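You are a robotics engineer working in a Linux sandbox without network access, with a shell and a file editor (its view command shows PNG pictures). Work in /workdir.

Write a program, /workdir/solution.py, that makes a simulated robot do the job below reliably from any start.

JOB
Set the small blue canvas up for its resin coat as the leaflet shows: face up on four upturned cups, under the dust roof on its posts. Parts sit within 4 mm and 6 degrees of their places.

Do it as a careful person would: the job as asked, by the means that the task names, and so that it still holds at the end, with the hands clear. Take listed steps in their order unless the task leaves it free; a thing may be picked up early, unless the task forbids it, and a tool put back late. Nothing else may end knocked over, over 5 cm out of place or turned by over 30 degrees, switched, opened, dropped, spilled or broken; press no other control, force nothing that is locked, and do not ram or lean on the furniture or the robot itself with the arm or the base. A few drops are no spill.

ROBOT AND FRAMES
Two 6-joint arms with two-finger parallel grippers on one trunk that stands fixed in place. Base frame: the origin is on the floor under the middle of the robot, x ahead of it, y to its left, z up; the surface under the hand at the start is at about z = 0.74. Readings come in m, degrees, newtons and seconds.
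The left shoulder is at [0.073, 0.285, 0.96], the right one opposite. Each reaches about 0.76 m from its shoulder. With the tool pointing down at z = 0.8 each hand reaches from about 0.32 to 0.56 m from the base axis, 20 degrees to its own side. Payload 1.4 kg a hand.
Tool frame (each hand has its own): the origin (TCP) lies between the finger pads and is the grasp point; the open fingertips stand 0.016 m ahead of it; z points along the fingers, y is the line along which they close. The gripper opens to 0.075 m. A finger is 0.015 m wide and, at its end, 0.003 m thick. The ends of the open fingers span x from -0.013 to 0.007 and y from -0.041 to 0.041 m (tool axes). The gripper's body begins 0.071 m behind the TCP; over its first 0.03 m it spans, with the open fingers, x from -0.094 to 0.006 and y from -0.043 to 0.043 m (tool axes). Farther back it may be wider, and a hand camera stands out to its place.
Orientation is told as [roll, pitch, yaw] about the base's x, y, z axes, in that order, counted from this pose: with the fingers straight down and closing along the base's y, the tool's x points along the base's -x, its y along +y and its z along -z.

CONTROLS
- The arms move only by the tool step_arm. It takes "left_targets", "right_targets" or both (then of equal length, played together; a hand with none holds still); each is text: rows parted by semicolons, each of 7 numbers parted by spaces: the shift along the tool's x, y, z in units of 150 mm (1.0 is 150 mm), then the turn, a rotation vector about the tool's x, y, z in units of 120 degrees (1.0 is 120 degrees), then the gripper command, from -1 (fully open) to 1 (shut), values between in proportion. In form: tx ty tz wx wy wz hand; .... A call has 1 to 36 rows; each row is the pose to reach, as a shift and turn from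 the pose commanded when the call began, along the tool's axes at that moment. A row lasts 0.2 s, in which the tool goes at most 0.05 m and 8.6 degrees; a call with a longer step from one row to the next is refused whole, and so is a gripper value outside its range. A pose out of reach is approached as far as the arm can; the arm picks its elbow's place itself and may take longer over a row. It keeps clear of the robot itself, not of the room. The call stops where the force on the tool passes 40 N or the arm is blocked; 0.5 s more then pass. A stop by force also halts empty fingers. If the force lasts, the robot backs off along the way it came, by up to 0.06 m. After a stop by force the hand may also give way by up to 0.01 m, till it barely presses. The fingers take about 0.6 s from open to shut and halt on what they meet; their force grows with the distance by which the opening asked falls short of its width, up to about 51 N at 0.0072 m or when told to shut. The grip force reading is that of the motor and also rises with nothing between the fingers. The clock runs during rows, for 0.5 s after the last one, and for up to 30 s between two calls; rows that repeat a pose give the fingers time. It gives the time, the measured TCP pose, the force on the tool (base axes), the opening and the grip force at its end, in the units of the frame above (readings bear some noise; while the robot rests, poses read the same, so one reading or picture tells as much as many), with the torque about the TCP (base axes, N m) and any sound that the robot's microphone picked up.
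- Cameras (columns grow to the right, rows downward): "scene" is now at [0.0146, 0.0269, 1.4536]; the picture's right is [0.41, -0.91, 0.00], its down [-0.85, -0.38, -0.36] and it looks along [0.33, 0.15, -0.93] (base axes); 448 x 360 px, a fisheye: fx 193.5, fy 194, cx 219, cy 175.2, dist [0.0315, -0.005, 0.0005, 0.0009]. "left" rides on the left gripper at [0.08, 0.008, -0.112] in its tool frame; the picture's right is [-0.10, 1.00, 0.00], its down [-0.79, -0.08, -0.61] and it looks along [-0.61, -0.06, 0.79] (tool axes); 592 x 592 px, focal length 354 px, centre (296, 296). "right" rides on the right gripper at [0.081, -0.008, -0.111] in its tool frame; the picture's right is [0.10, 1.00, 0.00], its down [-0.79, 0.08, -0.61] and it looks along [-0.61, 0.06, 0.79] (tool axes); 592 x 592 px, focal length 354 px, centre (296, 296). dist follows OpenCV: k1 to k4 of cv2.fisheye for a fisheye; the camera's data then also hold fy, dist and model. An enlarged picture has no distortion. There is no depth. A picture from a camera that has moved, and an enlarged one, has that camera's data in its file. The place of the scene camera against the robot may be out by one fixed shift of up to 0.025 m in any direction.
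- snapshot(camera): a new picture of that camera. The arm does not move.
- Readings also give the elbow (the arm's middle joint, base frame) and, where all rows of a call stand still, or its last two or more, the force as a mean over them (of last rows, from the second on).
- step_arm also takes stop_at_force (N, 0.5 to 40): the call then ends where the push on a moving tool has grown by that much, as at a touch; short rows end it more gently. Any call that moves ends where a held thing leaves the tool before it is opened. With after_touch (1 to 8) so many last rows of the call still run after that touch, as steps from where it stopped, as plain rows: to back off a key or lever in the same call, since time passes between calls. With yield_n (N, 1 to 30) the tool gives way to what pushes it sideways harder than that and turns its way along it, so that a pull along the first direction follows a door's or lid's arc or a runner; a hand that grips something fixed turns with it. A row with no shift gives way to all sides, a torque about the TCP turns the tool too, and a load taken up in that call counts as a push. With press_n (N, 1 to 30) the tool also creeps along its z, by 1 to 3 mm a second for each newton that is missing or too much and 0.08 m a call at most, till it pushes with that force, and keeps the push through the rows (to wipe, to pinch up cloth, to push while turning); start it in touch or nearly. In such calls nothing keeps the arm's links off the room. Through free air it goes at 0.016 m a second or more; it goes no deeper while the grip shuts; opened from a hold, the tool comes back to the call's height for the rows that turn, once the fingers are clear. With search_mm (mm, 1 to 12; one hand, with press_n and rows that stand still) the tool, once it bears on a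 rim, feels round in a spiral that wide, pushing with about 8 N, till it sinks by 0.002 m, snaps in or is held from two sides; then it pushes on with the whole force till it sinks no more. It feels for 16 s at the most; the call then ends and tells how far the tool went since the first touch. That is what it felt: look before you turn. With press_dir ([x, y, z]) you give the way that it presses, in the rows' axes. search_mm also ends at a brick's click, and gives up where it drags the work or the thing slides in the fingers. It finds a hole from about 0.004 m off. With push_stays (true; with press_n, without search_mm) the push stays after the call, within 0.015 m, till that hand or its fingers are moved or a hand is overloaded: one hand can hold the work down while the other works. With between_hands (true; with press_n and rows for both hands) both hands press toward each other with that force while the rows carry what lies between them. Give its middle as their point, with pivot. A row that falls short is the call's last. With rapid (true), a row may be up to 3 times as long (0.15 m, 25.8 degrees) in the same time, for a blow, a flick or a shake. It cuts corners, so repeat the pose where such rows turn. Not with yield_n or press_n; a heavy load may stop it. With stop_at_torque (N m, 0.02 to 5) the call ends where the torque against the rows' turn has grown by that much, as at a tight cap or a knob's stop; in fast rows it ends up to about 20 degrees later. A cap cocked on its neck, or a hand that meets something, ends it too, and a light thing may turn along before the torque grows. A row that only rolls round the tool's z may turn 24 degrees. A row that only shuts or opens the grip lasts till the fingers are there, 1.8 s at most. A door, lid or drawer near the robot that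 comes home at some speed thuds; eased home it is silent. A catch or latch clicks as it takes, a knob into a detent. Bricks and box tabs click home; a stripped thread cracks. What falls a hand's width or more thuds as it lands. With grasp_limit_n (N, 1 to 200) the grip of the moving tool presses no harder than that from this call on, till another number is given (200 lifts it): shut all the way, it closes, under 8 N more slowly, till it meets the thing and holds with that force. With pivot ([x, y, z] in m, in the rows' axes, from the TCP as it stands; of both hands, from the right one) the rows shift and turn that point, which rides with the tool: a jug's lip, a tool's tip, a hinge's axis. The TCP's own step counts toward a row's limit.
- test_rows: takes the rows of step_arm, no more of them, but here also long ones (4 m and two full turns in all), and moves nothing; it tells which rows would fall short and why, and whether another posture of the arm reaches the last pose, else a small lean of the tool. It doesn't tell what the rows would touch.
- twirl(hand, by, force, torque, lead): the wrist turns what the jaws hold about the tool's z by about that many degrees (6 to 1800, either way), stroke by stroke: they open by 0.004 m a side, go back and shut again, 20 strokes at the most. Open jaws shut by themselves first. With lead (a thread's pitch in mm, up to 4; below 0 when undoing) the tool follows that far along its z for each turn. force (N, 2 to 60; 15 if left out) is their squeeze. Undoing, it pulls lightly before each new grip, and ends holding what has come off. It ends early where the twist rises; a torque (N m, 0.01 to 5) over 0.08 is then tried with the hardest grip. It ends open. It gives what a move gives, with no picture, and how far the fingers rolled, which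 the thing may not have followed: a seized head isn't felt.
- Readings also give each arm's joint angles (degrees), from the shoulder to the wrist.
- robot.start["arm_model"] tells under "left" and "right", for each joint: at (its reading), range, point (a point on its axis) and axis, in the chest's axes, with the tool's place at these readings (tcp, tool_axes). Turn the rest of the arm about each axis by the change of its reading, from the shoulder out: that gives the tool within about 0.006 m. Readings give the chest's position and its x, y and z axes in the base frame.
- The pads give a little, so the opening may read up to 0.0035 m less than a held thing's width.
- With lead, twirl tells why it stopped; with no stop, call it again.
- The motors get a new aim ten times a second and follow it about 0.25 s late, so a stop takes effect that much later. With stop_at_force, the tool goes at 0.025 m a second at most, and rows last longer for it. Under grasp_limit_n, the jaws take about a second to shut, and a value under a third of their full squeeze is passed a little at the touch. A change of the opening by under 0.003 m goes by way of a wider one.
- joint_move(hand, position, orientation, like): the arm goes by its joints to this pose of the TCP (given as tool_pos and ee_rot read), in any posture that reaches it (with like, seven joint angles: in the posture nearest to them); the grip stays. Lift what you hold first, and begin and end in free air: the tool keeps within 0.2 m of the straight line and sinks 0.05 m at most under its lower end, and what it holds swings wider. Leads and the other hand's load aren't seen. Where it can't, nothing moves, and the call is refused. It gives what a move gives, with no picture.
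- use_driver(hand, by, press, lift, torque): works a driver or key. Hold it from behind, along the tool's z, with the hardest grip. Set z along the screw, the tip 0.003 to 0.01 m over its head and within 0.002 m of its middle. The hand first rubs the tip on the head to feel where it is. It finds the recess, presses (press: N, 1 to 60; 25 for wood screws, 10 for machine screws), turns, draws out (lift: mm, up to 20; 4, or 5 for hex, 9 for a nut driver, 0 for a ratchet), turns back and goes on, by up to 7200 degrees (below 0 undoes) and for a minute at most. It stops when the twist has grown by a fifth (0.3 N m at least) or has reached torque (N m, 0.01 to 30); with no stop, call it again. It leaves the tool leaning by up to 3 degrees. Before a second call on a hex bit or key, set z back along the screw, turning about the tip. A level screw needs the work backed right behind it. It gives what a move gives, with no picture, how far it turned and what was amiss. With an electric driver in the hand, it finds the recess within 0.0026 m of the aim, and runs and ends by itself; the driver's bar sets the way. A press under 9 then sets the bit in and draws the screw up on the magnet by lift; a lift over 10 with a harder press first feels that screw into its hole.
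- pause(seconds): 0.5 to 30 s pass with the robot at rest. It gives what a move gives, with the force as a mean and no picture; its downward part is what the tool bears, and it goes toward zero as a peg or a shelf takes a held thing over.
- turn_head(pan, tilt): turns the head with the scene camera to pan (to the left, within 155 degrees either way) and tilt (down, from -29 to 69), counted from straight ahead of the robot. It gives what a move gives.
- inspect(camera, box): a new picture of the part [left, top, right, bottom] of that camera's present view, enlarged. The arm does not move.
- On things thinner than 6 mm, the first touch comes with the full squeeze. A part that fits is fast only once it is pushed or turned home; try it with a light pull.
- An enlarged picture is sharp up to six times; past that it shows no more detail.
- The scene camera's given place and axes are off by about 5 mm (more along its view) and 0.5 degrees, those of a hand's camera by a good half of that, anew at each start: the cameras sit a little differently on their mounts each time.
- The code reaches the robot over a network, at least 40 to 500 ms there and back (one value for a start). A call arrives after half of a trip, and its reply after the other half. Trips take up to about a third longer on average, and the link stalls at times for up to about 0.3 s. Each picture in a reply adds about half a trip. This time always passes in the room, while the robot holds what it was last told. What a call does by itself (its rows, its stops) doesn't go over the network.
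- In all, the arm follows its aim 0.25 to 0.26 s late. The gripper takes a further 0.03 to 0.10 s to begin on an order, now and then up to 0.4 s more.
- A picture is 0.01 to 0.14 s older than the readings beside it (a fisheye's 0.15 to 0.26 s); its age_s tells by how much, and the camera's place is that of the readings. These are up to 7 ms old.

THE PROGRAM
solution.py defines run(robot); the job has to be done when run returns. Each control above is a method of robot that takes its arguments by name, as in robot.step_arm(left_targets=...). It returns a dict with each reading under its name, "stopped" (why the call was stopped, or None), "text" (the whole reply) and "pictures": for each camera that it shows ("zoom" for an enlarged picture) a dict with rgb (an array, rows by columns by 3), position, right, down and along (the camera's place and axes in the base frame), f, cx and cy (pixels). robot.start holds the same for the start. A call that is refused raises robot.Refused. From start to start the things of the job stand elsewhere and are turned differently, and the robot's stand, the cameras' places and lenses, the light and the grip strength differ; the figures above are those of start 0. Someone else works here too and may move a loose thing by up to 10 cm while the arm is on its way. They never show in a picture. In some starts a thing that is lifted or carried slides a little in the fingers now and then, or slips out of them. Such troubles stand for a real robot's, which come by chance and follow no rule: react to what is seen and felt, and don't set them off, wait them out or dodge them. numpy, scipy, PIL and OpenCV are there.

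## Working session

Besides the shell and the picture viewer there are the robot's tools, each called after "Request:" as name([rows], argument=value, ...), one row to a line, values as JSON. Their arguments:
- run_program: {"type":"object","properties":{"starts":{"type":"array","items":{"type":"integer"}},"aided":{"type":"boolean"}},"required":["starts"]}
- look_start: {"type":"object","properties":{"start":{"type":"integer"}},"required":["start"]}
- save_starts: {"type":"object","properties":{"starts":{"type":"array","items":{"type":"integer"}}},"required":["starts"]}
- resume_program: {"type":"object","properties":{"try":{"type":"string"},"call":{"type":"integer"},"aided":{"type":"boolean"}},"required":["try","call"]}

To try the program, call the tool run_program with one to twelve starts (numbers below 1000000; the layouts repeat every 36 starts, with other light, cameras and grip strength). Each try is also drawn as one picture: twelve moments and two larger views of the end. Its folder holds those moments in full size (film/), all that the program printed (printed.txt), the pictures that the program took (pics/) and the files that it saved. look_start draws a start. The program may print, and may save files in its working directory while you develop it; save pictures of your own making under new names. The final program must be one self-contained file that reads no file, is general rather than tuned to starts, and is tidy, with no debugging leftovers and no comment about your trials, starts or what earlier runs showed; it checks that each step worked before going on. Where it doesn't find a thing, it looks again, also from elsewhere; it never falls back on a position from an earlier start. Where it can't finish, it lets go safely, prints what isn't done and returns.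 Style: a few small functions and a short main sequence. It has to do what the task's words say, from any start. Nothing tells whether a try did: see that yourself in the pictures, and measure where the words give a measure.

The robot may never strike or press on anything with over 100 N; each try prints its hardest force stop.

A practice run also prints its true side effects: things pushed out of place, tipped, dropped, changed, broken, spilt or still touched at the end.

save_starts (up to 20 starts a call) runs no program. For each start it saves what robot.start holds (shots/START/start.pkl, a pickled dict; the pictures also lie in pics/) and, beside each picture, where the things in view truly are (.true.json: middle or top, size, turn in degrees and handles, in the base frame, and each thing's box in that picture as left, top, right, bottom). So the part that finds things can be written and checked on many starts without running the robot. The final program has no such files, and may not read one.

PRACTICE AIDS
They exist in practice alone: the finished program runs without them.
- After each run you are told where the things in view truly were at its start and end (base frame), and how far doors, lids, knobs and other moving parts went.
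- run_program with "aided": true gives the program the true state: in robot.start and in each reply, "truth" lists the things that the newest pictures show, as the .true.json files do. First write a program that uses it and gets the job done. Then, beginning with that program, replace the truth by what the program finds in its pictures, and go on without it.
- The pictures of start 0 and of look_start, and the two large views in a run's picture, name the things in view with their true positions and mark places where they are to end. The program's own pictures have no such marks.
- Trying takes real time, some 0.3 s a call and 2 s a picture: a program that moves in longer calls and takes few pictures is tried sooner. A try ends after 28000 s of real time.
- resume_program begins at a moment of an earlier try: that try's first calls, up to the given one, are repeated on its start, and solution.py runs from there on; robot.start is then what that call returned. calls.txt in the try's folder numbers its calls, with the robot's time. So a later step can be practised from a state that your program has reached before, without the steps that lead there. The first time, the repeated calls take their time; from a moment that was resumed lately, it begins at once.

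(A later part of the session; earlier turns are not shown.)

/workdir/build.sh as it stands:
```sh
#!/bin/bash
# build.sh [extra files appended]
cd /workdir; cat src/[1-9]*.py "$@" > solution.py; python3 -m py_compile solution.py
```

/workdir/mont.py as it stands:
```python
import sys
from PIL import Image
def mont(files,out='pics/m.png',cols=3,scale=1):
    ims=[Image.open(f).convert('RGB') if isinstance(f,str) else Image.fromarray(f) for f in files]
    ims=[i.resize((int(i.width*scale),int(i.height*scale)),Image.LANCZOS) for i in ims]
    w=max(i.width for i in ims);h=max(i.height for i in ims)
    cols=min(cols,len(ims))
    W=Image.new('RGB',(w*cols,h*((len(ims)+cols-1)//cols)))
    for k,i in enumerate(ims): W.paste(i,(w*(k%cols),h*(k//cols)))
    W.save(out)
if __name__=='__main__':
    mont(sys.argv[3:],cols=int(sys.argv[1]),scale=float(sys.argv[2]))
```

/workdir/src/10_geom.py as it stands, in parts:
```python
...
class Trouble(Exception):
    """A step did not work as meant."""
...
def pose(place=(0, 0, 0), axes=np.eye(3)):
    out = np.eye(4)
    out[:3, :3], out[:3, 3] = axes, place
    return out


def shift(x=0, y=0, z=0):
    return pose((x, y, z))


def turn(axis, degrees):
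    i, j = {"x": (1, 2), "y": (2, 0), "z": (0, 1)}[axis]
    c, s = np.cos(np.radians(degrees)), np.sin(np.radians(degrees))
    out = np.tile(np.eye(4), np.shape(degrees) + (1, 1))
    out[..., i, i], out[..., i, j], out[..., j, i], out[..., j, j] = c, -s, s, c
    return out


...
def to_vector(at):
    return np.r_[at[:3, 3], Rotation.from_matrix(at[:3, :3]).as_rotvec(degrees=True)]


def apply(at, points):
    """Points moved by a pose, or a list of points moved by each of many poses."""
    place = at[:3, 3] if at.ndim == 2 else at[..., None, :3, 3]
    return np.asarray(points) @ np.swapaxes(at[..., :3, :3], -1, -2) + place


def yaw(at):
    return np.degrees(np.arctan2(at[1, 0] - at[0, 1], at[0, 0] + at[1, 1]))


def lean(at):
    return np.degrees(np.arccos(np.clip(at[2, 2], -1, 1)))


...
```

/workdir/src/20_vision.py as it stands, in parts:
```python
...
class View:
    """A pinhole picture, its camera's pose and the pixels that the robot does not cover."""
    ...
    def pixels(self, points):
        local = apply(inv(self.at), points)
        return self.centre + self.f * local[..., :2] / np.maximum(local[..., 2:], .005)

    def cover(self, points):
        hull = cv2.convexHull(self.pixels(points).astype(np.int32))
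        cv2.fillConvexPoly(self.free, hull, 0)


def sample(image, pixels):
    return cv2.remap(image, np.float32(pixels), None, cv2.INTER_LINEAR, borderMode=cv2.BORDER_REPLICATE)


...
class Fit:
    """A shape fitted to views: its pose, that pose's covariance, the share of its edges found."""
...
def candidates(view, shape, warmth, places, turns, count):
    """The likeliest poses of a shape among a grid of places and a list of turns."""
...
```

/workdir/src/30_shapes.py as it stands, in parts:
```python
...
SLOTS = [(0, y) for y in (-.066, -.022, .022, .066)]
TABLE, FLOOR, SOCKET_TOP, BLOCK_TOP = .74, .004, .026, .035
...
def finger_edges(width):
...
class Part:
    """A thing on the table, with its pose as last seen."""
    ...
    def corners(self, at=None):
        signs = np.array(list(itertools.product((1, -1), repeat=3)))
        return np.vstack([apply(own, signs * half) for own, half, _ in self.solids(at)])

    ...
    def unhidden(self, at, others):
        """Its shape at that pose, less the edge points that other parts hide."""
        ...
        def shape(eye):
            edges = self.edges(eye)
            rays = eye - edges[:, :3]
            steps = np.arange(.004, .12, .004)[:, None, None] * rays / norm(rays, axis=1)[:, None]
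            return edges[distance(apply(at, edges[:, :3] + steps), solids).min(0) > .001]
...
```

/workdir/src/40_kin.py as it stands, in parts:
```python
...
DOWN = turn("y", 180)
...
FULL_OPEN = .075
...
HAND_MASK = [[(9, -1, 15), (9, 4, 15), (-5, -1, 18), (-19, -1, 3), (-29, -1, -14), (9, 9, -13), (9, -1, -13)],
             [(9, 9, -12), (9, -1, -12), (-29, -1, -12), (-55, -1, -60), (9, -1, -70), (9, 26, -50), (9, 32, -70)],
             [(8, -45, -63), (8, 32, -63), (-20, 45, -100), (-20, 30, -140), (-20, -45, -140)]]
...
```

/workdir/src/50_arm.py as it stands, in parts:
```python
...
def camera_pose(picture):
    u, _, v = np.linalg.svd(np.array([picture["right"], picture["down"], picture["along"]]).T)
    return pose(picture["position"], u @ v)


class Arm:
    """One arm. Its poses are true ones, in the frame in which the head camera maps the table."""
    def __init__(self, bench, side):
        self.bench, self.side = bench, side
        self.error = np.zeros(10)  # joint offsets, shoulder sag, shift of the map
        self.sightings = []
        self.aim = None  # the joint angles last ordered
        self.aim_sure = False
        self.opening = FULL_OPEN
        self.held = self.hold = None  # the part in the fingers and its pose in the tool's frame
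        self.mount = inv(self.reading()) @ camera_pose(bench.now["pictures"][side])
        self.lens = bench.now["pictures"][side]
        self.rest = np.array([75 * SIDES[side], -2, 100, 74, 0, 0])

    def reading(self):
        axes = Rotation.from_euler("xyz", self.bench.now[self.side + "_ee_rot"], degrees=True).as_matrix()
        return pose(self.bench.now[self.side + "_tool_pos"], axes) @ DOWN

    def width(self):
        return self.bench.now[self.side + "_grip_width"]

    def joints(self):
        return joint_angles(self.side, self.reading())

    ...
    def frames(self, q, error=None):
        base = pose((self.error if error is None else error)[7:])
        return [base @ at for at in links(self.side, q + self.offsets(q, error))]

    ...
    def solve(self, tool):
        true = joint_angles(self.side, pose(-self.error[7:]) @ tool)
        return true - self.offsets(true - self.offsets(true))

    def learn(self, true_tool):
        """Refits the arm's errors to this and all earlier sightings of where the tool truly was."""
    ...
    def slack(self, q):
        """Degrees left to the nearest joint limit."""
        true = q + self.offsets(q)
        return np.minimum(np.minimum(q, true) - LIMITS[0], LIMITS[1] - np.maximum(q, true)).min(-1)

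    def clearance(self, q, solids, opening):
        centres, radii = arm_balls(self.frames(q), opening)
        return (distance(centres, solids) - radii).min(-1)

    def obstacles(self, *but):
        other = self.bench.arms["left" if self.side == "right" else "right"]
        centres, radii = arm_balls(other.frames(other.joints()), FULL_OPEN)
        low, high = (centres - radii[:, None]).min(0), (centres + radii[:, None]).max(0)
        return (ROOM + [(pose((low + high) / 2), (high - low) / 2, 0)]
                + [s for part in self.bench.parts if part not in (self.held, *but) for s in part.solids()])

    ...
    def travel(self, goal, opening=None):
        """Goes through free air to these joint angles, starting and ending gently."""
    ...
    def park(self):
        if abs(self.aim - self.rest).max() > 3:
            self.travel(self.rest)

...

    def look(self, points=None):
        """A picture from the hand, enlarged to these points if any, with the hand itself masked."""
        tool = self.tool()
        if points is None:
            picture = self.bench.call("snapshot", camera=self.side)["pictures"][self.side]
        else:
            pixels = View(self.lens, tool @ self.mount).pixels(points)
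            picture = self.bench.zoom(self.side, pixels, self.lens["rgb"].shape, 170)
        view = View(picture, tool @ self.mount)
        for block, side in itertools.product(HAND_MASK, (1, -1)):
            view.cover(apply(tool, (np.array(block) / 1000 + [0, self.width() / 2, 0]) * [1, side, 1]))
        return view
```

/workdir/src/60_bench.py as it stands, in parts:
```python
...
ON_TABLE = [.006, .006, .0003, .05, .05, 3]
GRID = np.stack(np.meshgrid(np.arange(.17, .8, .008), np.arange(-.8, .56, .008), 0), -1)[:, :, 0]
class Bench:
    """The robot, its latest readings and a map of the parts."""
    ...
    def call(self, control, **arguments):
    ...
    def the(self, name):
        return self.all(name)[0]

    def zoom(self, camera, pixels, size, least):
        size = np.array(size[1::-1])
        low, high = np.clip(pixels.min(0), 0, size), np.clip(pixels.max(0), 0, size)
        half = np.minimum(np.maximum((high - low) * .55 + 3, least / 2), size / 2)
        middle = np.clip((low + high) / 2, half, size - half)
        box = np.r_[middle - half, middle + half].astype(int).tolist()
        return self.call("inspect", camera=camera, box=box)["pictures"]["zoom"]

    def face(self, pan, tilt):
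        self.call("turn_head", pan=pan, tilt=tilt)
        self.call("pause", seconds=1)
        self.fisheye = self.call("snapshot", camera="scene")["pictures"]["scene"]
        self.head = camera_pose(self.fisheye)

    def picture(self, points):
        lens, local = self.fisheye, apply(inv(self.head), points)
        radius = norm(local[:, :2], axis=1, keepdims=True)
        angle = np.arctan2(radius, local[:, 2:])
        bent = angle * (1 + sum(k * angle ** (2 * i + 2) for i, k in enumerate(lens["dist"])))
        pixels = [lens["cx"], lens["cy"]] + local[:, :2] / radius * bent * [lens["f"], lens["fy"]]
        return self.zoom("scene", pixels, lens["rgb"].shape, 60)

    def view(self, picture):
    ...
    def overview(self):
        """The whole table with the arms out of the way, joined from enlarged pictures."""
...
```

```bash
cd /workdir && python3 - <<'E'
import re
s=open('src/50_arm.py').read()
s=s.replace('''        self.mount = inv(self.reading()) @ camera_pose(bench.now["pictures"][side])
        self.lens = bench.now["pictures"][side]
''','''        picture = bench.now["pictures"][side]
        mount = inv(self.reading()) @ camera_pose(picture)
        fingers = Fit([View(picture, mount)], lambda _: finger_edges(self.width()), pose(), [.004] * 3 + [.05] * 3)
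        self.mount = inv(fingers.at) @ mount if fingers.share > .5 else mount
''')
i=s.index('    def look(self, points=None):')
s=s[:i]+'''    def look(self):
        """A picture from the hand, with the hand itself masked."""
        tool = self.tool()
        view = View(self.bench.call("snapshot", camera=self.side)["pictures"][self.side], tool @ self.mount)
        for block, side in itertools.product(HAND_MASK, (1, -1)):
            view.cover(apply(tool, (np.array(block) / 1000 + [0, self.width() / 2, 0]) * [1, side, 1]))
        return view

    def spot(self, part, view, metres=.004, degrees=.7):
        """Fits a part in the hand's view, whose pose may be out by that much."""
        spread = np.diag([metres] * 3 + [degrees] * 3)
        spread[:3, 3:] = np.radians(degrees) * np.cross((inv(part.at) @ view.at)[:3, 3], np.eye(3)).T
        return Fit([view], part.unhidden(part.at, self.bench.parts), part.at, spread)

    def calibrate(self):
        """Looks at the tray from several sides to learn how the true pose differs from the readings."""
        tray, rng = self.bench.the("tray"), np.random.default_rng(0)
        around, tilt, roll = rng.uniform([-120, -15, -25], [120, 50, 25], (600, 3)).T
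        target = apply(self.mount, [0, -.07, .29])
        choices = self.solve(pose(tray.at[:3, 3]) @ turn("z", around) @ turn("y", -tilt) @ turn("x", roll)
                             @ DOWN @ pose(-target))
        choices = choices[(self.slack(choices) > 12) & (self.clearance(choices, self.obstacles(), FULL_OPEN) > .07)]
        novelty = -abs(choices[:, 4:]).sum(1)
        for attempt in range(min(9, len(choices))):
            q = choices[novelty.argmax()]
            novelty = np.minimum(novelty if attempt else 999, norm((choices - q) * [1, 1, 1, 1, 1, .6], axis=1))
            self.travel(q)
            fit = self.spot(tray, self.look(), *((.008, 2) if self.sightings else (.016, 4)))
            if fit.share > .5:
                self.learn(tray.at @ inv(fit.at) @ self.tool())
            if len(self.sightings) == 5:
                return self.park()
        raise Trouble(f"the {self.side} hand's camera does not find the tray")
'''
open('src/50_arm.py','w').write(s)

s=open('src/60_bench.py').read()
a=s.index('    def zoom(');b=s.index('    def face(')
s=s[:a]+s[b:]
s=s.replace('''        return self.zoom("scene", pixels, lens["rgb"].shape, 60)
''','''        size = np.array(lens["rgb"].shape[1::-1])
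        low, high = np.clip(pixels.min(0), 0, size), np.clip(pixels.max(0), 0, size)
        half = np.minimum(np.maximum((high - low) * .55 + 4, 33), size / 2)
        middle = np.clip((low + high) / 2, half, size - half)
        box = np.r_[middle - half, middle + half].astype(int).tolist()
        return self.call("inspect", camera="scene", box=box)["pictures"]["zoom"]
''')
s+='''
    def seek(self, view, part, heights=(0,), shape=None, turns=None):
        """The likeliest poses of a part anywhere on the table, the best first."""
        turns = turn("z", np.arange(0, part.period or 1, 6.) if turns is None else turns)
        guesses = [at for z in heights
                   for at in candidates(view, shape or part.edges, part.warmth, GRID + [0, 0, TABLE + z], turns, 7)]
        fits = [Fit([view], shape or part.unhidden(at, self.parts), at, ON_TABLE) for at in guesses]
        return sorted(fits, key=lambda fit: -fit.count * fit.share)

    def refit(self, part, guess=None, spread=ON_TABLE):
        """Fits a part near where it is expected, in an enlarged picture."""
        guess = part.at if guess is None else guess
        return Fit([self.look(part.corners(guess))], part.unhidden(guess, self.parts), guess, spread)

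    def add(self, name, at):
        part = Part(name, at)
        fit = self.refit(part)
        if fit.share < .5:
            raise Trouble(f"a {name} is not to be seen")
        part.at = fit.at
        self.parts.append(part)
        return part

    def survey(self):
        """Maps all parts, after setting the head camera's pose right by the tray, which lies level."""
        self.parts = []
        view, tray = self.overview(), Part("tray")
        seen = self.refit(tray, self.seek(view, tray)[0].at, [.015, .015, .015, .5, .5, 2]).at
        level = shift(*seen[:2, 3], TABLE) @ turn("z", yaw(seen))
        self.head = view.at = level @ inv(seen) @ self.head
        self.add("tray", level)
        canvas = self.add("canvas", self.seek(view, Part("canvas"), [BLOCK_TOP])[0].at)
        self.add("roof", self.seek(view, Part("roof"))[0].at)
        holder = Part("holder", self.seek(view, Part("holder"), shape=full_holder_edges)[0].at)
        self.parts += [holder, Part("block", canvas.at @ shift(z=-BLOCK_TOP))]
        for slot in sorted(apply(holder.at, np.c_[SLOTS, [FLOOR] * 4]), key=norm):
            self.add("post", pose(slot))
        for fit in self.seek(view, Part("cup"))[:4]:
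            self.add("cup", fit.at)
        leaflets = self.seek(view, Part("leaflet"), turns=np.arange(-114, -62, 4))
        self.parts.append(Part("leaflet", leaflets[0].at))
'''
open('src/60_bench.py','w').write(s)
E
cat > src/dev.py <<'E'


# ======== development logging (not part of the final program)
import pickle, sys, os, time, traceback
np.set_printoptions(precision=1, suppress=True, linewidth=200)
MM = np.array([1000, 1000, 1000, 1, 1, 1])
_log = open('log.txt', 'w'); _S = dict(n=0, call=0, truth=[], bench=None)
def log(*a):
    b = _S['bench']
    print(f"[{_S['call']} {b.now['time_s'] if b else 0:.0f}s]", *a, file=_log, flush=True)
def brief(at): return f"{(at[:3,3]*1000).round(1)} yaw {yaw(at):.1f} lean {lean(at):.1f}"
_fit0 = Fit.__init__
def _fit(self, views, shape, guess, spread, *a, **k):
    _fit0(self, views, shape, guess, spread, *a, **k)
    fr = sys._getframe(1); names = []; part = None
    while fr and len(names) < 4:
        names.append(fr.f_code.co_name); part = part or fr.f_locals.get('part'); fr = fr.f_back
    if 'seek' in names: return
    _S['n'] += 1; nm = getattr(part, 'name', '')
    t = [x for x in _S['truth'] if nm and x['name'].split()[-1] == nm]
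    t = min(t, key=lambda x: norm(np.array(x['centre'][:2]) - self.at[:2, 3])) if t else None
    log(f"  fit{_S['n']} {names[1]}/{names[0]} {nm} sh {self.share:.2f} n {self.count} {brief(self.at)} d {((self.at-guess)[:3,3]*1000).round(1)}",
        f"T {[round(c*1000) for c in t['centre'][:2]+t['foot_top_z'][:1]]} {t['yaw']} {t['tilt']}" if t else '')
    ims = []
    for v in views:
        e = shape((inv(self.at) @ v.at)[:3, 3])
        if not len(e): continue
        px = v.pixels(apply(self.at, e[:, :3])); ok = sample(v.free, px[None])[0] > 0
        img = np.ascontiguousarray(v.rgb, np.uint8).copy()
        cv2.drawContours(img, cv2.findContours(v.free, cv2.RETR_LIST, cv2.CHAIN_APPROX_SIMPLE)[0], -1, (255, 255, 0), 1)
        for p in px[ok]: cv2.circle(img, (int(p[0] * 16), int(p[1] * 16)), 12, (255, 0, 0), -1, cv2.LINE_AA, 4)
        ims.append(np.pad(img, ((0, max(0, 592 - img.shape[0])), (0, 0), (0, 0)))[:592])
    if ims: cv2.imwrite(f"fit{_S['n']:03d}.jpg", np.hstack(ims)[..., ::-1], [cv2.IMWRITE_JPEG_QUALITY, 90])
    b = _S['bench']
    with open('fits.pkl', 'ab') as f:
        pickle.dump(dict(n=_S['n'], name=nm, by=names, guess=guess, spread=spread, at=self.at, share=self.share, truth=_S['truth'],
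                     parts=[(p.name, p.at, p is part) for p in b.parts] if b else [],
                     views=[(cv2.imencode('.png', np.dstack([np.uint8(v.rgb), v.free]))[1], v.at, v.f, v.centre) for v in views]), f)
Fit.__init__ = _fit
_call0 = Bench.call
def _call(self, control, **k):
    _S['bench'] = self; _S['call'] += 1
    r = _call0(self, control, **k)
    if r.get('truth') and r.get('pictures'): _S['truth'] = r['truth']
    if r.get('stopped'): log('STOPPED', control, r['stopped'])
    snd = [l for l in r['text'].splitlines() if 'sound' in l.lower() or 'heard' in l.lower()]
    if snd: log('SOUND', snd)
    return r
Bench.call = _call
def _trouble(self, *a):
    Exception.__init__(self, *a); log('TROUBLE', *a)
Trouble.__init__ = _trouble
_learn0 = Arm.learn
def _learn(self, t):
    before = to_vector(inv(self.tool()) @ t) * MM
    _learn0(self, t); log('  learn', self.side, 'q', self.joints().round(0), 'before', before, 'err', self.error * ([1] * 7 + [1000] * 3))
Arm.learn = _learn
E
cat > src/t_cal.py <<'E'

def run(robot):
    b=Bench(robot)
    for arm in b.arms.values():
        arm.travel(arm.rest)
    b.face(-10,58)
    b.survey()
    log('leaflet',brief(b.the('leaflet').at))
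    for arm in b.arms.values():
        arm.calibrate()
        for q,at in arm.sightings: log('res',to_vector(inv(at)@arm.frames(q)[-1])*MM)
E
./build.sh src/t_cal.py src/dev.py
```

```text
(no output)
```

Request:
run_program(starts=[0,1,21], aided=true)

```text
start 0: the program crashed; ended at 35 s after 19 calls; force stops 0; side effects: none; picture: runs/011_start0/film.png
truly, at the start (base frame, m): drip tray middle [0.41, 0.006, 0.753], turned -89.0 degrees; riser cup middle [0.324, -0.191, 0.762], turned 137.0 degrees; riser cup middle [0.315, -0.303, 0.762], turned -92.0 degrees; riser cup middle [0.263, -0.378, 0.762], turned -162.0 degrees; riser cup middle [0.342, -0.423, 0.762], turned -107.0 degrees; small blue canvas middle [0.471, -0.265, 0.784], turned -90.0 degrees; roof post middle [0.41, -0.383, 0.804], turned -90.0 degrees; roof post middle [0.454, -0.383, 0.804], turned -90.0 degrees; roof post middle [0.498, -0.383, 0.804], turned -90.0 degrees; roof post middle [0.542, -0.383, 0.804], turned -90.0 degrees; dust roof middle [0.394, 0.288, 0.766], turned 80.0 degrees; yellow t-shirt middle [0.443, -0.631, 0.766], its own corners (two of the hem, then the upper outer ends) [[0.461, -0.639, 0.741], [0.427, -0.581, 0.741], [0.405, -0.544, 0.745], [0.509, -0.704, 0.741]], the middle of its top edge [0.442, -0.516, 0.741], 24% lying open; post holder middle [0.476, -0.383, 0.753], turned -90.0 degrees; canvas block middle [0.471, -0.265, 0.757], turned -90.0 degrees; coating leaflet middle [0.657, 0.048, 0.873], turned -85.0 degrees
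truly, at the end (base frame, m): drip tray middle [0.41, 0.006, 0.753], turned -89.0 degrees; riser cup middle [0.324, -0.191, 0.762], turned 137.0 degrees; riser cup middle [0.263, -0.378, 0.762], turned -162.0 degrees; riser cup middle [0.342, -0.423, 0.762], turned -107.0 degrees; small blue canvas middle [0.471, -0.265, 0.784], turned -90.0 degrees; roof post middle [0.41, -0.383, 0.804], turned -90.0 degrees; roof post middle [0.454, -0.383, 0.804], turned -90.0 degrees; roof post middle [0.498, -0.383, 0.804], turned -90.0 degrees; roof post middle [0.542, -0.383, 0.804], turned -90.0 degrees; dust roof middle [0.394, 0.288, 0.766], turned 80.0 degrees; red tape gun middle [0.445, 0.539, 0.769], turned 10.0 degrees; yellow t-shirt middle [0.443, -0.631, 0.766], its own corners (two of the hem, then the upper outer ends) [[0.461, -0.639, 0.741], [0.427, -0.581, 0.741], [0.405, -0.544, 0.745], [0.509, -0.704, 0.741]], the middle of its top edge [0.442, -0.516, 0.741], 24% lying open; brown carton back bottom flap middle [0.322, 0.815, 0.751], turned to 0.0 degrees (shut 90.0, open 0.0); post holder middle [0.476, -0.383, 0.753], turned -90.0 degrees
truly, parts that move: brown carton back bottom flap turns from 90 (shut) to 0 (open) degrees: 0 at the start, 0 to 0 on the way, 0 at the end; brown carton right bottom flap turns from 90 (shut) to 0 (open) degrees: -0 at the start, -0 to -0 on the way, -0 at the end
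Traceback (most recent call last):
  File "solution.py", line 787, in run
    b.survey()
    ~~~~~~~~^^
  File "solution.py", line 777, in survey
    for fit in self.seek(view, Part("cup"))[:4]:
               ~~~~~~~~~^^^^^^^^^^^^^^^^^^^
  File "solution.py", line 746, in seek
    fits = [Fit([view], shape or part.unhidden(at, self.parts), at, ON_TABLE) for at in guesses]
            ~~~^^^^^^^^^^^^^^^^^^^^^^^^^^^^^^^^^^^^^^^^^^^^^^^^^^^^^^^^^^^^^^
  File "solution.py", line 805, in _fit
    _fit0(self, views, shape, guess, spread, *a, **k)
    ~~~~~^^^^^^^^^^^^^^^^^^^^^^^^^^^^^^^^^^^^^^^^^^^^
  File "solution.py", line 156, in __init__
    move = search(views[0], shape((inv(guess) @ views[0].at)[:3, 3]), guess, spread)
  File "solution.py", line 119, in search
    _, rates = crossings(view, edges, at, 1)
               ~~~~~~~~~^^^^^^^^^^^^^^^^^^^^
  File "solution.py", line 99, in crossings
    seen = sample(view.free, view.pixels(points)[None])[0] > 0
           ~~~~~~^^^^^^^^^^^^^^^^^^^^^^^^^^^^^^^^^^^^^^
  File "solution.py", line 93, in sample
    return cv2.remap(image, np.float32(pixels), None, cv2.INTER_LINEAR, borderMode=cv2.BORDER_REPLICATE)
           ~~~~~~~~~^^^^^^^^^^^^^^^^^^^^^^^^^^^^^^^^^^^^^^^^^^^^^^^^^^^^^^^^^^^^^^^^^^^^^^^^^^^^^^^^^^^^
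cv2.error: OpenCV(4.12.0) /io/opencv/modules/imgproc/src/imgwarp.cpp:1703: error: (-215:Assertion failed) !_map1.empty() in function 'remap'

start 1: the program crashed; ended at 35 s after 19 calls; force stops 0; side effects: none; picture: runs/011_start1/film.png
truly, at the start (base frame, m): drip tray middle [0.519, -0.25, 0.753], turned 91.0 degrees; riser cup middle [0.356, -0.571, 0.762], turned 128.0 degrees; riser cup middle [0.352, -0.171, 0.762], turned -71.0 degrees; riser cup middle [0.428, -0.472, 0.762], turned 14.0 degrees; small blue canvas middle [0.578, -0.453, 0.784], turned -96.0 degrees; roof post middle [0.445, -0.592, 0.804], turned -87.0 degrees; roof post middle [0.489, -0.589, 0.804], turned -87.0 degrees; roof post middle [0.533, -0.587, 0.804], turned -87.0 degrees; roof post middle [0.577, -0.584, 0.804], turned -87.0 degrees; dust roof middle [0.46, 0.044, 0.766], turned -173.0 degrees; post holder middle [0.511, -0.588, 0.753], turned -87.0 degrees
truly, at the end (base frame, m): drip tray middle [0.519, -0.25, 0.753], turned 91.0 degrees; riser cup middle [0.356, -0.571, 0.762], turned 128.0 degrees; riser cup middle [0.352, -0.171, 0.762], turned -71.0 degrees; riser cup middle [0.428, -0.472, 0.762], turned 14.0 degrees; small blue canvas middle [0.578, -0.453, 0.784], turned -96.0 degrees; roof post middle [0.445, -0.592, 0.804], turned -87.0 degrees; roof post middle [0.489, -0.589, 0.804], turned -87.0 degrees; roof post middle [0.533, -0.587, 0.804], turned -87.0 degrees; roof post middle [0.577, -0.584, 0.804], turned -87.0 degrees; dust roof middle [0.46, 0.044, 0.766], turned -173.0 degrees; brown carton back bottom flap middle [0.372, 0.615, 0.751], turned to 0.0 degrees (shut 90.0, open 0.0); brown carton front bottom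 flap middle [0.372, 0.765, 0.742], turned to 0.0 degrees (shut 90.0, open 0.0); brown carton back wall middle [0.461, 0.615, 0.751], turned to 178.0 degrees (shut 90.0, open 0.0); brown carton left bottom flap middle [0.376, 0.8, 0.748], turned to 0.0 degrees (shut 90.0, open 0.0)
truly, parts that move: brown carton back bottom flap turns from 90 (shut) to 0 (open) degrees: 0 at the start, 0 to 0 on the way, 0 at the end; brown carton front bottom flap turns from 90 (shut) to 0 (open) degrees: 0 at the start, 0 to 0 on the way, 0 at the end; brown carton back wall turns from 90 (shut) to 0 (open) degrees: 178 at the start, 178 to 178 on the way, 178 at the end; brown carton left bottom flap turns from 90 (shut) to 0 (open) degrees: 0 at the start, 0 to 0 on the way, 0 at the end; brown carton right bottom flap turns from 90 (shut) to 0 (open) degrees: -0 at the start, -0 to -0 on the way, -0 at the end; brown carton right wall turns from 90 (shut) to 0 (open) degrees: 2 at the start, 2 to 2 on the way, 2 at the end
Traceback (most recent call last):
  File "solution.py", line 787, in run
    b.survey()
    ~~~~~~~~^^
  File "solution.py", line 777, in survey
    for fit in self.seek(view, Part("cup"))[:4]:
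               ~~~~~~~~~^^^^^^^^^^^^^^^^^^^
  File "solution.py", line 746, in seek
    fits = [Fit([view], shape or part.unhidden(at, self.parts), at, ON_TABLE) for at in guesses]
            ~~~^^^^^^^^^^^^^^^^^^^^^^^^^^^^^^^^^^^^^^^^^^^^^^^^^^^^^^^^^^^^^^
  File "solution.py", line 805, in _fit
    _fit0(self, views, shape, guess, spread, *a, **k)
    ~~~~~^^^^^^^^^^^^^^^^^^^^^^^^^^^^^^^^^^^^^^^^^^^^
  File "solution.py", line 156, in __init__
    move = search(views[0], shape((inv(guess) @ views[0].at)[:3, 3]), guess, spread)
  File "solution.py", line 119, in search
    _, rates = crossings(view, edges, at, 1)
               ~~~~~~~~~^^^^^^^^^^^^^^^^^^^^
  File "solution.py", line 99, in crossings
    seen = sample(view.free, view.pixels(points)[None])[0] > 0
           ~~~~~~^^^^^^^^^^^^^^^^^^^^^^^^^^^^^^^^^^^^^^
  File "solution.py", line 93, in sample
    return cv2.remap(image, np.float32(pixels), None, cv2.INTER_LINEAR, borderMode=cv2.BORDER_REPLICATE)
           ~~~~~~~~~^^^^^^^^^^^^^^^^^^^^^^^^^^^^^^^^^^^^^^^^^^^^^^^^^^^^^^^^^^^^^^^^^^^^^^^^^^^^^^^^^^^^
cv2.error: OpenCV(4.12.0) /io/opencv/modules/imgproc/src/imgwarp.cpp:1703: error: (-215:Assertion failed) !_map1.empty() in function 'remap'

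start 21: the program crashed; ended at 37 s after 19 calls; force stops 0; side effects: none; picture: runs/011_start21/film.png
truly, at the start (base frame, m): drip tray middle [0.364, 0.026, 0.753], turned -87.0 degrees; riser cup middle [0.311, -0.266, 0.762], turned -4.0 degrees; riser cup middle [0.227, -0.21, 0.762], turned -132.0 degrees; riser cup middle [0.232, -0.375, 0.762], turned -19.0 degrees; riser cup middle [0.358, -0.185, 0.762], turned -78.0 degrees; small blue canvas middle [0.522, -0.208, 0.784], turned -81.0 degrees; roof post middle [0.366, -0.341, 0.804], turned -92.0 degrees; roof post middle [0.41, -0.343, 0.804], turned -92.0 degrees; roof post middle [0.454, -0.344, 0.804], turned -92.0 degrees; roof post middle [0.498, -0.346, 0.804], turned -92.0 degrees; dust roof middle [0.344, 0.31, 0.766], turned 87.0 degrees; yellow t-shirt middle [0.393, -0.581, 0.766], its own corners (two of the hem, then the upper outer ends) [[0.411, -0.589, 0.741], [0.377, -0.531, 0.741], [0.355, -0.494, 0.745], [0.459, -0.654, 0.741]], the middle of its top edge [0.392, -0.466, 0.741], 24% lying open; post holder middle [0.432, -0.343, 0.753], turned -92.0 degrees; coating leaflet middle [0.6, 0.124, 0.873], turned -92.0 degrees; canvas block middle [0.522, -0.208, 0.757], turned -81.0 degrees
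truly, at the end (base frame, m): drip tray middle [0.364, 0.026, 0.753], turned -87.0 degrees; riser cup middle [0.311, -0.266, 0.762], turned -4.0 degrees; riser cup middle [0.227, -0.21, 0.762], turned -132.0 degrees; riser cup middle [0.232, -0.375, 0.762], turned -19.0 degrees; riser cup middle [0.358, -0.185, 0.762], turned -78.0 degrees; small blue canvas middle [0.522, -0.208, 0.784], turned -81.0 degrees; roof post middle [0.366, -0.341, 0.804], turned -92.0 degrees; roof post middle [0.41, -0.343, 0.804], turned -92.0 degrees; roof post middle [0.454, -0.344, 0.804], turned -92.0 degrees; roof post middle [0.498, -0.346, 0.804], turned -92.0 degrees; dust roof middle [0.344, 0.31, 0.766], turned 87.0 degrees; yellow t-shirt middle [0.393, -0.581, 0.766], its own corners (two of the hem, then the upper outer ends) [[0.411, -0.589, 0.741], [0.377, -0.531, 0.741], [0.355, -0.494, 0.745], [0.459, -0.654, 0.741]], the middle of its top edge [0.392, -0.466, 0.741], 24% lying open; red tape gun middle [0.395, 0.589, 0.769], turned 10.0 degrees; brown carton back bottom flap middle [0.273, 0.865, 0.751], turned to 0.0 degrees (shut 90.0, open 0.0); post holder middle [0.432, -0.343, 0.753], turned -92.0 degrees
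truly, parts that move: brown carton back bottom flap turns from 90 (shut) to 0 (open) degrees: 0 at the start, 0 to 0 on the way, 0 at the end; brown carton right wall turns from 90 (shut) to 0 (open) degrees: 2 at the start, 2 to 2 on the way, 2 at the end
Traceback (most recent call last):
  File "solution.py", line 787, in run
    b.survey()
    ~~~~~~~~^^
  File "solution.py", line 777, in survey
    for fit in self.seek(view, Part("cup"))[:4]:
               ~~~~~~~~~^^^^^^^^^^^^^^^^^^^
  File "solution.py", line 746, in seek
    fits = [Fit([view], shape or part.unhidden(at, self.parts), at, ON_TABLE) for at in guesses]
            ~~~^^^^^^^^^^^^^^^^^^^^^^^^^^^^^^^^^^^^^^^^^^^^^^^^^^^^^^^^^^^^^^
  File "solution.py", line 805, in _fit
    _fit0(self, views, shape, guess, spread, *a, **k)
    ~~~~~^^^^^^^^^^^^^^^^^^^^^^^^^^^^^^^^^^^^^^^^^^^^
  File "solution.py", line 156, in __init__
    move = search(views[0], shape((inv(guess) @ views[0].at)[:3, 3]), guess, spread)
  File "solution.py", line 119, in search
    _, rates = crossings(view, edges, at, 1)
               ~~~~~~~~~^^^^^^^^^^^^^^^^^^^^
  File "solution.py", line 99, in crossings
    seen = sample(view.free, view.pixels(points)[None])[0] > 0
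           ~~~~~~^^^^^^^^^^^^^^^^^^^^^^^^^^^^^^^^^^^^^^
  File "solution.py", line 93, in sample
    return cv2.remap(image, np.float32(pixels), None, cv2.INTER_LINEAR, borderMode=cv2.BORDER_REPLICATE)
           ~~~~~~~~~^^^^^^^^^^^^^^^^^^^^^^^^^^^^^^^^^^^^^^^^^^^^^^^^^^^^^^^^^^^^^^^^^^^^^^^^^^^^^^^^^^^^
cv2.error: OpenCV(4.12.0) /io/opencv/modules/imgproc/src/imgwarp.cpp:1703: error: (-215:Assertion failed) !_map1.empty() in function 'remap'
```

```bash
cd /workdir && python3 - <<'E'
s=open('src/20_vision.py').read()
s=s.replace('''[None])[0] > 0
    if seen.sum() < 8:''','''[None])[0] > 0 if len(points) else []
    if np.sum(seen) < 8:''')
open('src/20_vision.py','w').write(s)
E
./build.sh src/t_cal.py src/dev.py
```

```text
(no output)
```

Request:
run_program(starts=[0], aided=true)

```text
start 0: the program ran to its end; ended at 98 s after 45 calls; force stops 0; side effects: none; picture: runs/012_start0/film.png
truly, at the start (base frame, m): drip tray middle [0.41, 0.006, 0.753], turned -89.0 degrees; riser cup middle [0.324, -0.191, 0.762], turned 137.0 degrees; riser cup middle [0.315, -0.303, 0.762], turned -92.0 degrees; riser cup middle [0.263, -0.378, 0.762], turned -162.0 degrees; riser cup middle [0.342, -0.423, 0.762], turned -107.0 degrees; small blue canvas middle [0.471, -0.265, 0.784], turned -90.0 degrees; roof post middle [0.41, -0.383, 0.804], turned -90.0 degrees; roof post middle [0.454, -0.383, 0.804], turned -90.0 degrees; roof post middle [0.498, -0.383, 0.804], turned -90.0 degrees; roof post middle [0.542, -0.383, 0.804], turned -90.0 degrees; dust roof middle [0.394, 0.288, 0.766], turned 80.0 degrees; yellow t-shirt middle [0.443, -0.631, 0.766], its own corners (two of the hem, then the upper outer ends) [[0.461, -0.639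, 0.741], [0.427, -0.581, 0.741], [0.405, -0.544, 0.745], [0.509, -0.704, 0.741]], the middle of its top edge [0.442, -0.516, 0.741], 24% lying open; post holder middle [0.476, -0.383, 0.753], turned -90.0 degrees; canvas block middle [0.471, -0.265, 0.757], turned -90.0 degrees; coating leaflet middle [0.657, 0.048, 0.873], turned -85.0 degrees
truly, at the end (base frame, m): drip tray middle [0.41, 0.006, 0.753], turned -89.0 degrees; riser cup middle [0.324, -0.191, 0.762], turned 137.0 degrees; riser cup middle [0.315, -0.303, 0.762], turned -92.0 degrees; riser cup middle [0.263, -0.378, 0.762], turned -162.0 degrees; riser cup middle [0.342, -0.423, 0.762], turned -107.0 degrees; small blue canvas middle [0.471, -0.265, 0.784], turned -90.0 degrees; roof post middle [0.41, -0.383, 0.804], turned -90.0 degrees; roof post middle [0.454, -0.383, 0.804], turned -90.0 degrees; roof post middle [0.498, -0.383, 0.804], turned -90.0 degrees; roof post middle [0.542, -0.383, 0.804], turned -90.0 degrees; dust roof middle [0.394, 0.288, 0.766], turned 80.0 degrees; red tape gun middle [0.445, 0.539, 0.769], turned 10.0 degrees; yellow t-shirt middle [0.443, -0.631, 0.766], its own corners (two of the hem, then the upper outer ends) [[0.461, -0.639, 0.741], [0.427, -0.581, 0.741], [0.405, -0.544, 0.745], [0.509, -0.704, 0.741]], the middle of its top edge [0.442, -0.516, 0.741], 24% lying open; brown carton right bottom flap middle [0.326, 0.78, 0.744], turned to -0.0 degrees (shut 90.0, open 0.0); brown carton back bottom flap middle [0.322, 0.815, 0.751], turned to 0.0 degrees (shut 90.0, open 0.0); post holder middle [0.476, -0.383, 0.753], turned -90.0 degrees
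truly, parts that move: brown carton back bottom flap turns from 90 (shut) to 0 (open) degrees: 0 at the start, 0 to 0 on the way, 0 at the end; brown carton right bottom flap turns from 90 (shut) to 0 (open) degrees: -0 at the start, -0 to -0 on the way, -0 at the end; brown carton right wall turns from 90 (shut) to 0 (open) degrees: 2 at the start, 2 to 2 on the way, 2 at the end
```

```bash
cd /workdir && cat runs/012_start0/log.txt
```

```text
[0 0s]   fit1 __init__/__init__  sh 0.96 n 98 [-2.7  1.   4.6] yaw 0.0 lean 0.0 d [-2.7  1.   4.6] 
[0 0s]   fit2 __init__/__init__  sh 0.95 n 97 [4.1 0.7 2.4] yaw -0.0 lean 0.0 d [4.1 0.7 2.4] 
[12 13s]   fit3 survey/refit tray sh 0.80 n 433 [394.5   9.7 739.4] yaw 91.1 lean 0.4 d [ 0.2  0.  -0.6] T [410, 6, 740] -89.0 0
[13 13s]   fit4 add/refit tray sh 0.81 n 437 [394.5   9.7 740. ] yaw 91.1 lean 0.0 d [0. 0. 0.] T [410, 6, 740] -89.0 0
[14 13s]   fit5 add/refit canvas sh 0.91 n 179 [ 455.  -261.6  775. ] yaw -0.2 lean 0.0 d [-0.   0.2 -0. ] T [471, -265, 775] -90.0 0
[15 13s]   fit6 add/refit roof sh 0.56 n 135 [380.1 291.7 740.3] yaw 79.6 lean 0.0 d [0.1 0.2 0.1] T [394, 288, 740] 80.0 0
[16 13s]   fit7 add/refit post sh 0.88 n 46 [ 393.4 -379.6  744. ] yaw -0.0 lean 0.0 d [ 0.1 -0.1 -0. ] T [410, -383, 744] -90.0 0
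[17 13s]   fit8 add/refit post sh 0.88 n 46 [ 437.6 -379.6  744. ] yaw 0.0 lean 0.0 d [ 0.4  0.1 -0. ] T [454, -383, 744] -90.0 0
[18 13s]   fit9 add/refit post sh 0.83 n 43 [ 481.6 -380.   744. ] yaw -0.0 lean 0.0 d [ 0.4 -0.2 -0. ] T [498, -383, 744] -90.0 0
[19 13s]   fit10 add/refit post sh 0.92 n 48 [ 525.3 -380.2  744. ] yaw -0.0 lean 0.0 d [ 0.1 -0.2 -0. ] T [542, -383, 744] -90.0 0
[20 13s]   fit11 add/refit cup sh 1.00 n 60 [ 308.7 -187.4  740. ] yaw -0.0 lean 0.0 d [-0.1 -0.  -0. ] T [324, -191, 740] 137.0 0
[21 13s]   fit12 add/refit cup sh 1.00 n 60 [ 298.8 -299.7  739.9] yaw -0.0 lean 0.0 d [-0.  -0.1 -0.1] T [315, -303, 740] -92.0 0
[22 13s]   fit13 add/refit cup sh 1.00 n 60 [ 246.3 -374.5  739.9] yaw -0.0 lean 0.0 d [-0.  -0.2 -0.1] T [263, -378, 740] -162.0 0
[23 13s]   fit14 add/refit cup sh 0.93 n 56 [ 325.6 -419.8  739.9] yaw -0.0 lean 0.0 d [ 0.2 -0.1 -0.1] T [342, -423, 740] -107.0 0
[23 13s] leaflet [642.6  51.1 740.1] yaw -84.7 lean 0.0
[25 38s]   fit15 calibrate/spot tray sh 0.90 n 447 [409.3 -13.4 737.7] yaw 86.9 lean 2.9 d [ 14.8 -23.1  -2.3] T [410, 6, 740] -89.0 0
[25 38s]   learn left q [-39.  35.  76.  66.  -1.  -3.] before [19.3  3.4 -6.8  0.4  2.7 -4.3] err [ 0.5 -0.8  0.5  3.  -0.4  3.7 -0.  -0.6  7.1  0.5]
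[27 41s]   fit16 calibrate/spot tray sh 0.84 n 372 [399.3   3.7 745.4] yaw 91.2 lean 1.6 d [ 4.8 -6.1  5.4] T [410, 6, 740] -89.0 0
[27 41s]   learn left q [-46.   4. 135.  11.   7. -29.] before [ 5.1 -0.8 -0.5  0.9  1.3  0.2] err [ 0.4 -0.2  1.4  2.6 -0.5  3.7 -1.1  1.7  7.2  4.2]
[29 47s]   fit17 calibrate/spot tray sh 0.87 n 344 [396.   13.1 740.2] yaw 91.5 lean 0.8 d [1.6 3.3 0.2] T [410, 6, 740] -89.0 0
[29 47s]   learn left q [-42.  10. 119.  29.   2. 100.] before [2.9 2.3 0.8 0.8 0.2 0.4] err [ 0.6 -1.   2.3  2.1 -0.5  3.4 -0.8  1.4  4.7  3.3]
[31 54s]   fit18 calibrate/spot tray sh 0.73 n 383 [392.1  10.4 739.4] yaw 91.1 lean 0.1 d [-2.3  0.7 -0.6] T [410, 6, 740] -89.0 0
[31 54s]   learn left q [-19.  30.  97.  48. -32. -95.] before [-0.5  2.5 -0.5  0.   0.1  0.1] err [ 0.4 -0.9  2.2  2.2 -0.5  3.5 -1.   2.3  5.4  3.1]
[33 61s]   fit19 calibrate/spot tray sh 0.87 n 384 [392.8   9.4 740.6] yaw 90.8 lean 0.3 d [-1.7 -0.3  0.6] T [410, 6, 740] -89.0 0
[33 61s]   learn left q [-41.  38.  72.  69.   1.  96.] before [-1.2 -0.7  0.6  0.3  0.1 -0.3] err [ 0.4 -0.9  2.3  2.  -0.5  3.6 -1.1  2.4  5.7  3.5]
[34 66s] res [ 0.  -0.1 -0.2  0.1  0.   0.2]
[34 66s] res [-0.6 -1.1  1.9 -0.5 -0.8  0.1]
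[34 66s] res [-2.3 -1.9 -0.5 -0.4 -0.1 -0.3]
[34 66s] res [ 0.7 -1.6  0.3 -0.  -0.1 -0. ]
[34 66s] res [ 1.   0.4 -0.5 -0.2 -0.1  0.2]
[36 72s]   fit20 calibrate/spot tray sh 0.87 n 423 [414.1  20.7 744.8] yaw 85.1 lean 3.9 d [19.6 11.   4.8] T [410, 6, 740] -89.0 0
[36 72s]   learn right q [40. 29. 86. 57.  2. -7.] before [10.4 -4.1 -2.7  0.4  4.  -5.9] err [ 0.5  0.1  0.1  3.8 -0.2  5.5  0.   5.3  2.8  0.7]
[38 76s]   fit21 calibrate/spot tray sh 0.86 n 343 [396.7  12.1 744.9] yaw 91.1 lean 0.7 d [2.2 2.3 4.9] T [410, 6, 740] -89.0 0
[38 76s]   learn right q [  41.   11.  121.   25.    2. -100.] before [ 0.8 -4.8  4.  -0.  -0.6 -0.3] err [-0.5 -1.5  2.8  2.8 -0.3  6.6 -0.3  6.  13.4 -0.1]
[40 83s]   fit22 calibrate/spot tray sh 0.80 n 394 [394.2   8.4 738.3] yaw 90.7 lean 0.3 d [-0.3 -1.3 -1.7] T [410, 6, 740] -89.0 0
[40 83s]   learn right q [ 29.  13. 118.  26.  19.  77.] before [-1.1 -2.6 -0.9 -0.4 -0.1 -0.2] err [ 0.1 -1.2  2.2  3.2 -0.3  6.2 -0.3  7.5 10.2 -0. ]
[42 86s]   fit23 calibrate/spot tray sh 0.75 n 377 [391.6   8.9 736.8] yaw 91.1 lean 0.9 d [-2.9 -0.8 -3.2] T [410, 6, 740] -89.0 0
[42 86s]   learn right q [24. 39. 76. 64. 27. 95.] before [-0.9 -0.9 -3.2  0.8  0.1 -0.4] err [-0.5 -1.2  2.4  3.1 -0.3  6.7 -1.   6.2 13.1 -0.1]
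[44 92s]   fit24 calibrate/spot tray sh 0.82 n 406 [396.6   9.2 742.7] yaw 91.4 lean 0.3 d [ 2.1 -0.5  2.7] T [410, 6, 740] -89.0 0
[44 92s]   learn right q [ 51.  36.  78.  63. -11. -83.] before [ 2.2 -0.4  2.1 -0.2  0.2  0.4] err [-0.4 -0.8  2.   3.1 -0.2  6.6 -1.1  4.6 11.4 -0. ]
[45 98s] res [ 0.   0.6  0.2  0.1 -0.3 -0.2]
[45 98s] res [ 0.2  1.8 -1.2  0.1  0.3  0. ]
[45 98s] res [1.  1.5 0.7 0.4 0.  0.1]
[45 98s] res [ 0.8  0.8  1.6 -0.2 -0.2  0.2]
[45 98s] res [-1.1  0.4 -1.5  0.1 -0.2 -0.3]
```

```bash
cd /workdir && cat >> src/dbg.py <<'E'
def loadfits(run):
    out={}
    with open(f'/workdir/runs/{run}/fits.pkl','rb') as f:
        while True:
            try: d=pickle.load(f)
            except EOFError: break
            out[d['n']]=d
    return out
def mkviews(d):
    vs=[]
    for png,at,f,c in d['views']:
        im=cv2.imdecode(png,cv2.IMREAD_UNCHANGED)
        v=View(dict(rgb=np.ascontiguousarray(im[...,:3]),f=f,cx=c[0]+.5,cy=c[1]+.5),at); v.free=np.ascontiguousarray(im[...,3]); vs.append(v)
    return vs
E
python3 mont.py 2 1.2 runs/012_start0/fit00{4,6,7}.jpg runs/012_start0/fit020.jpg
```

```text
(no output)
```

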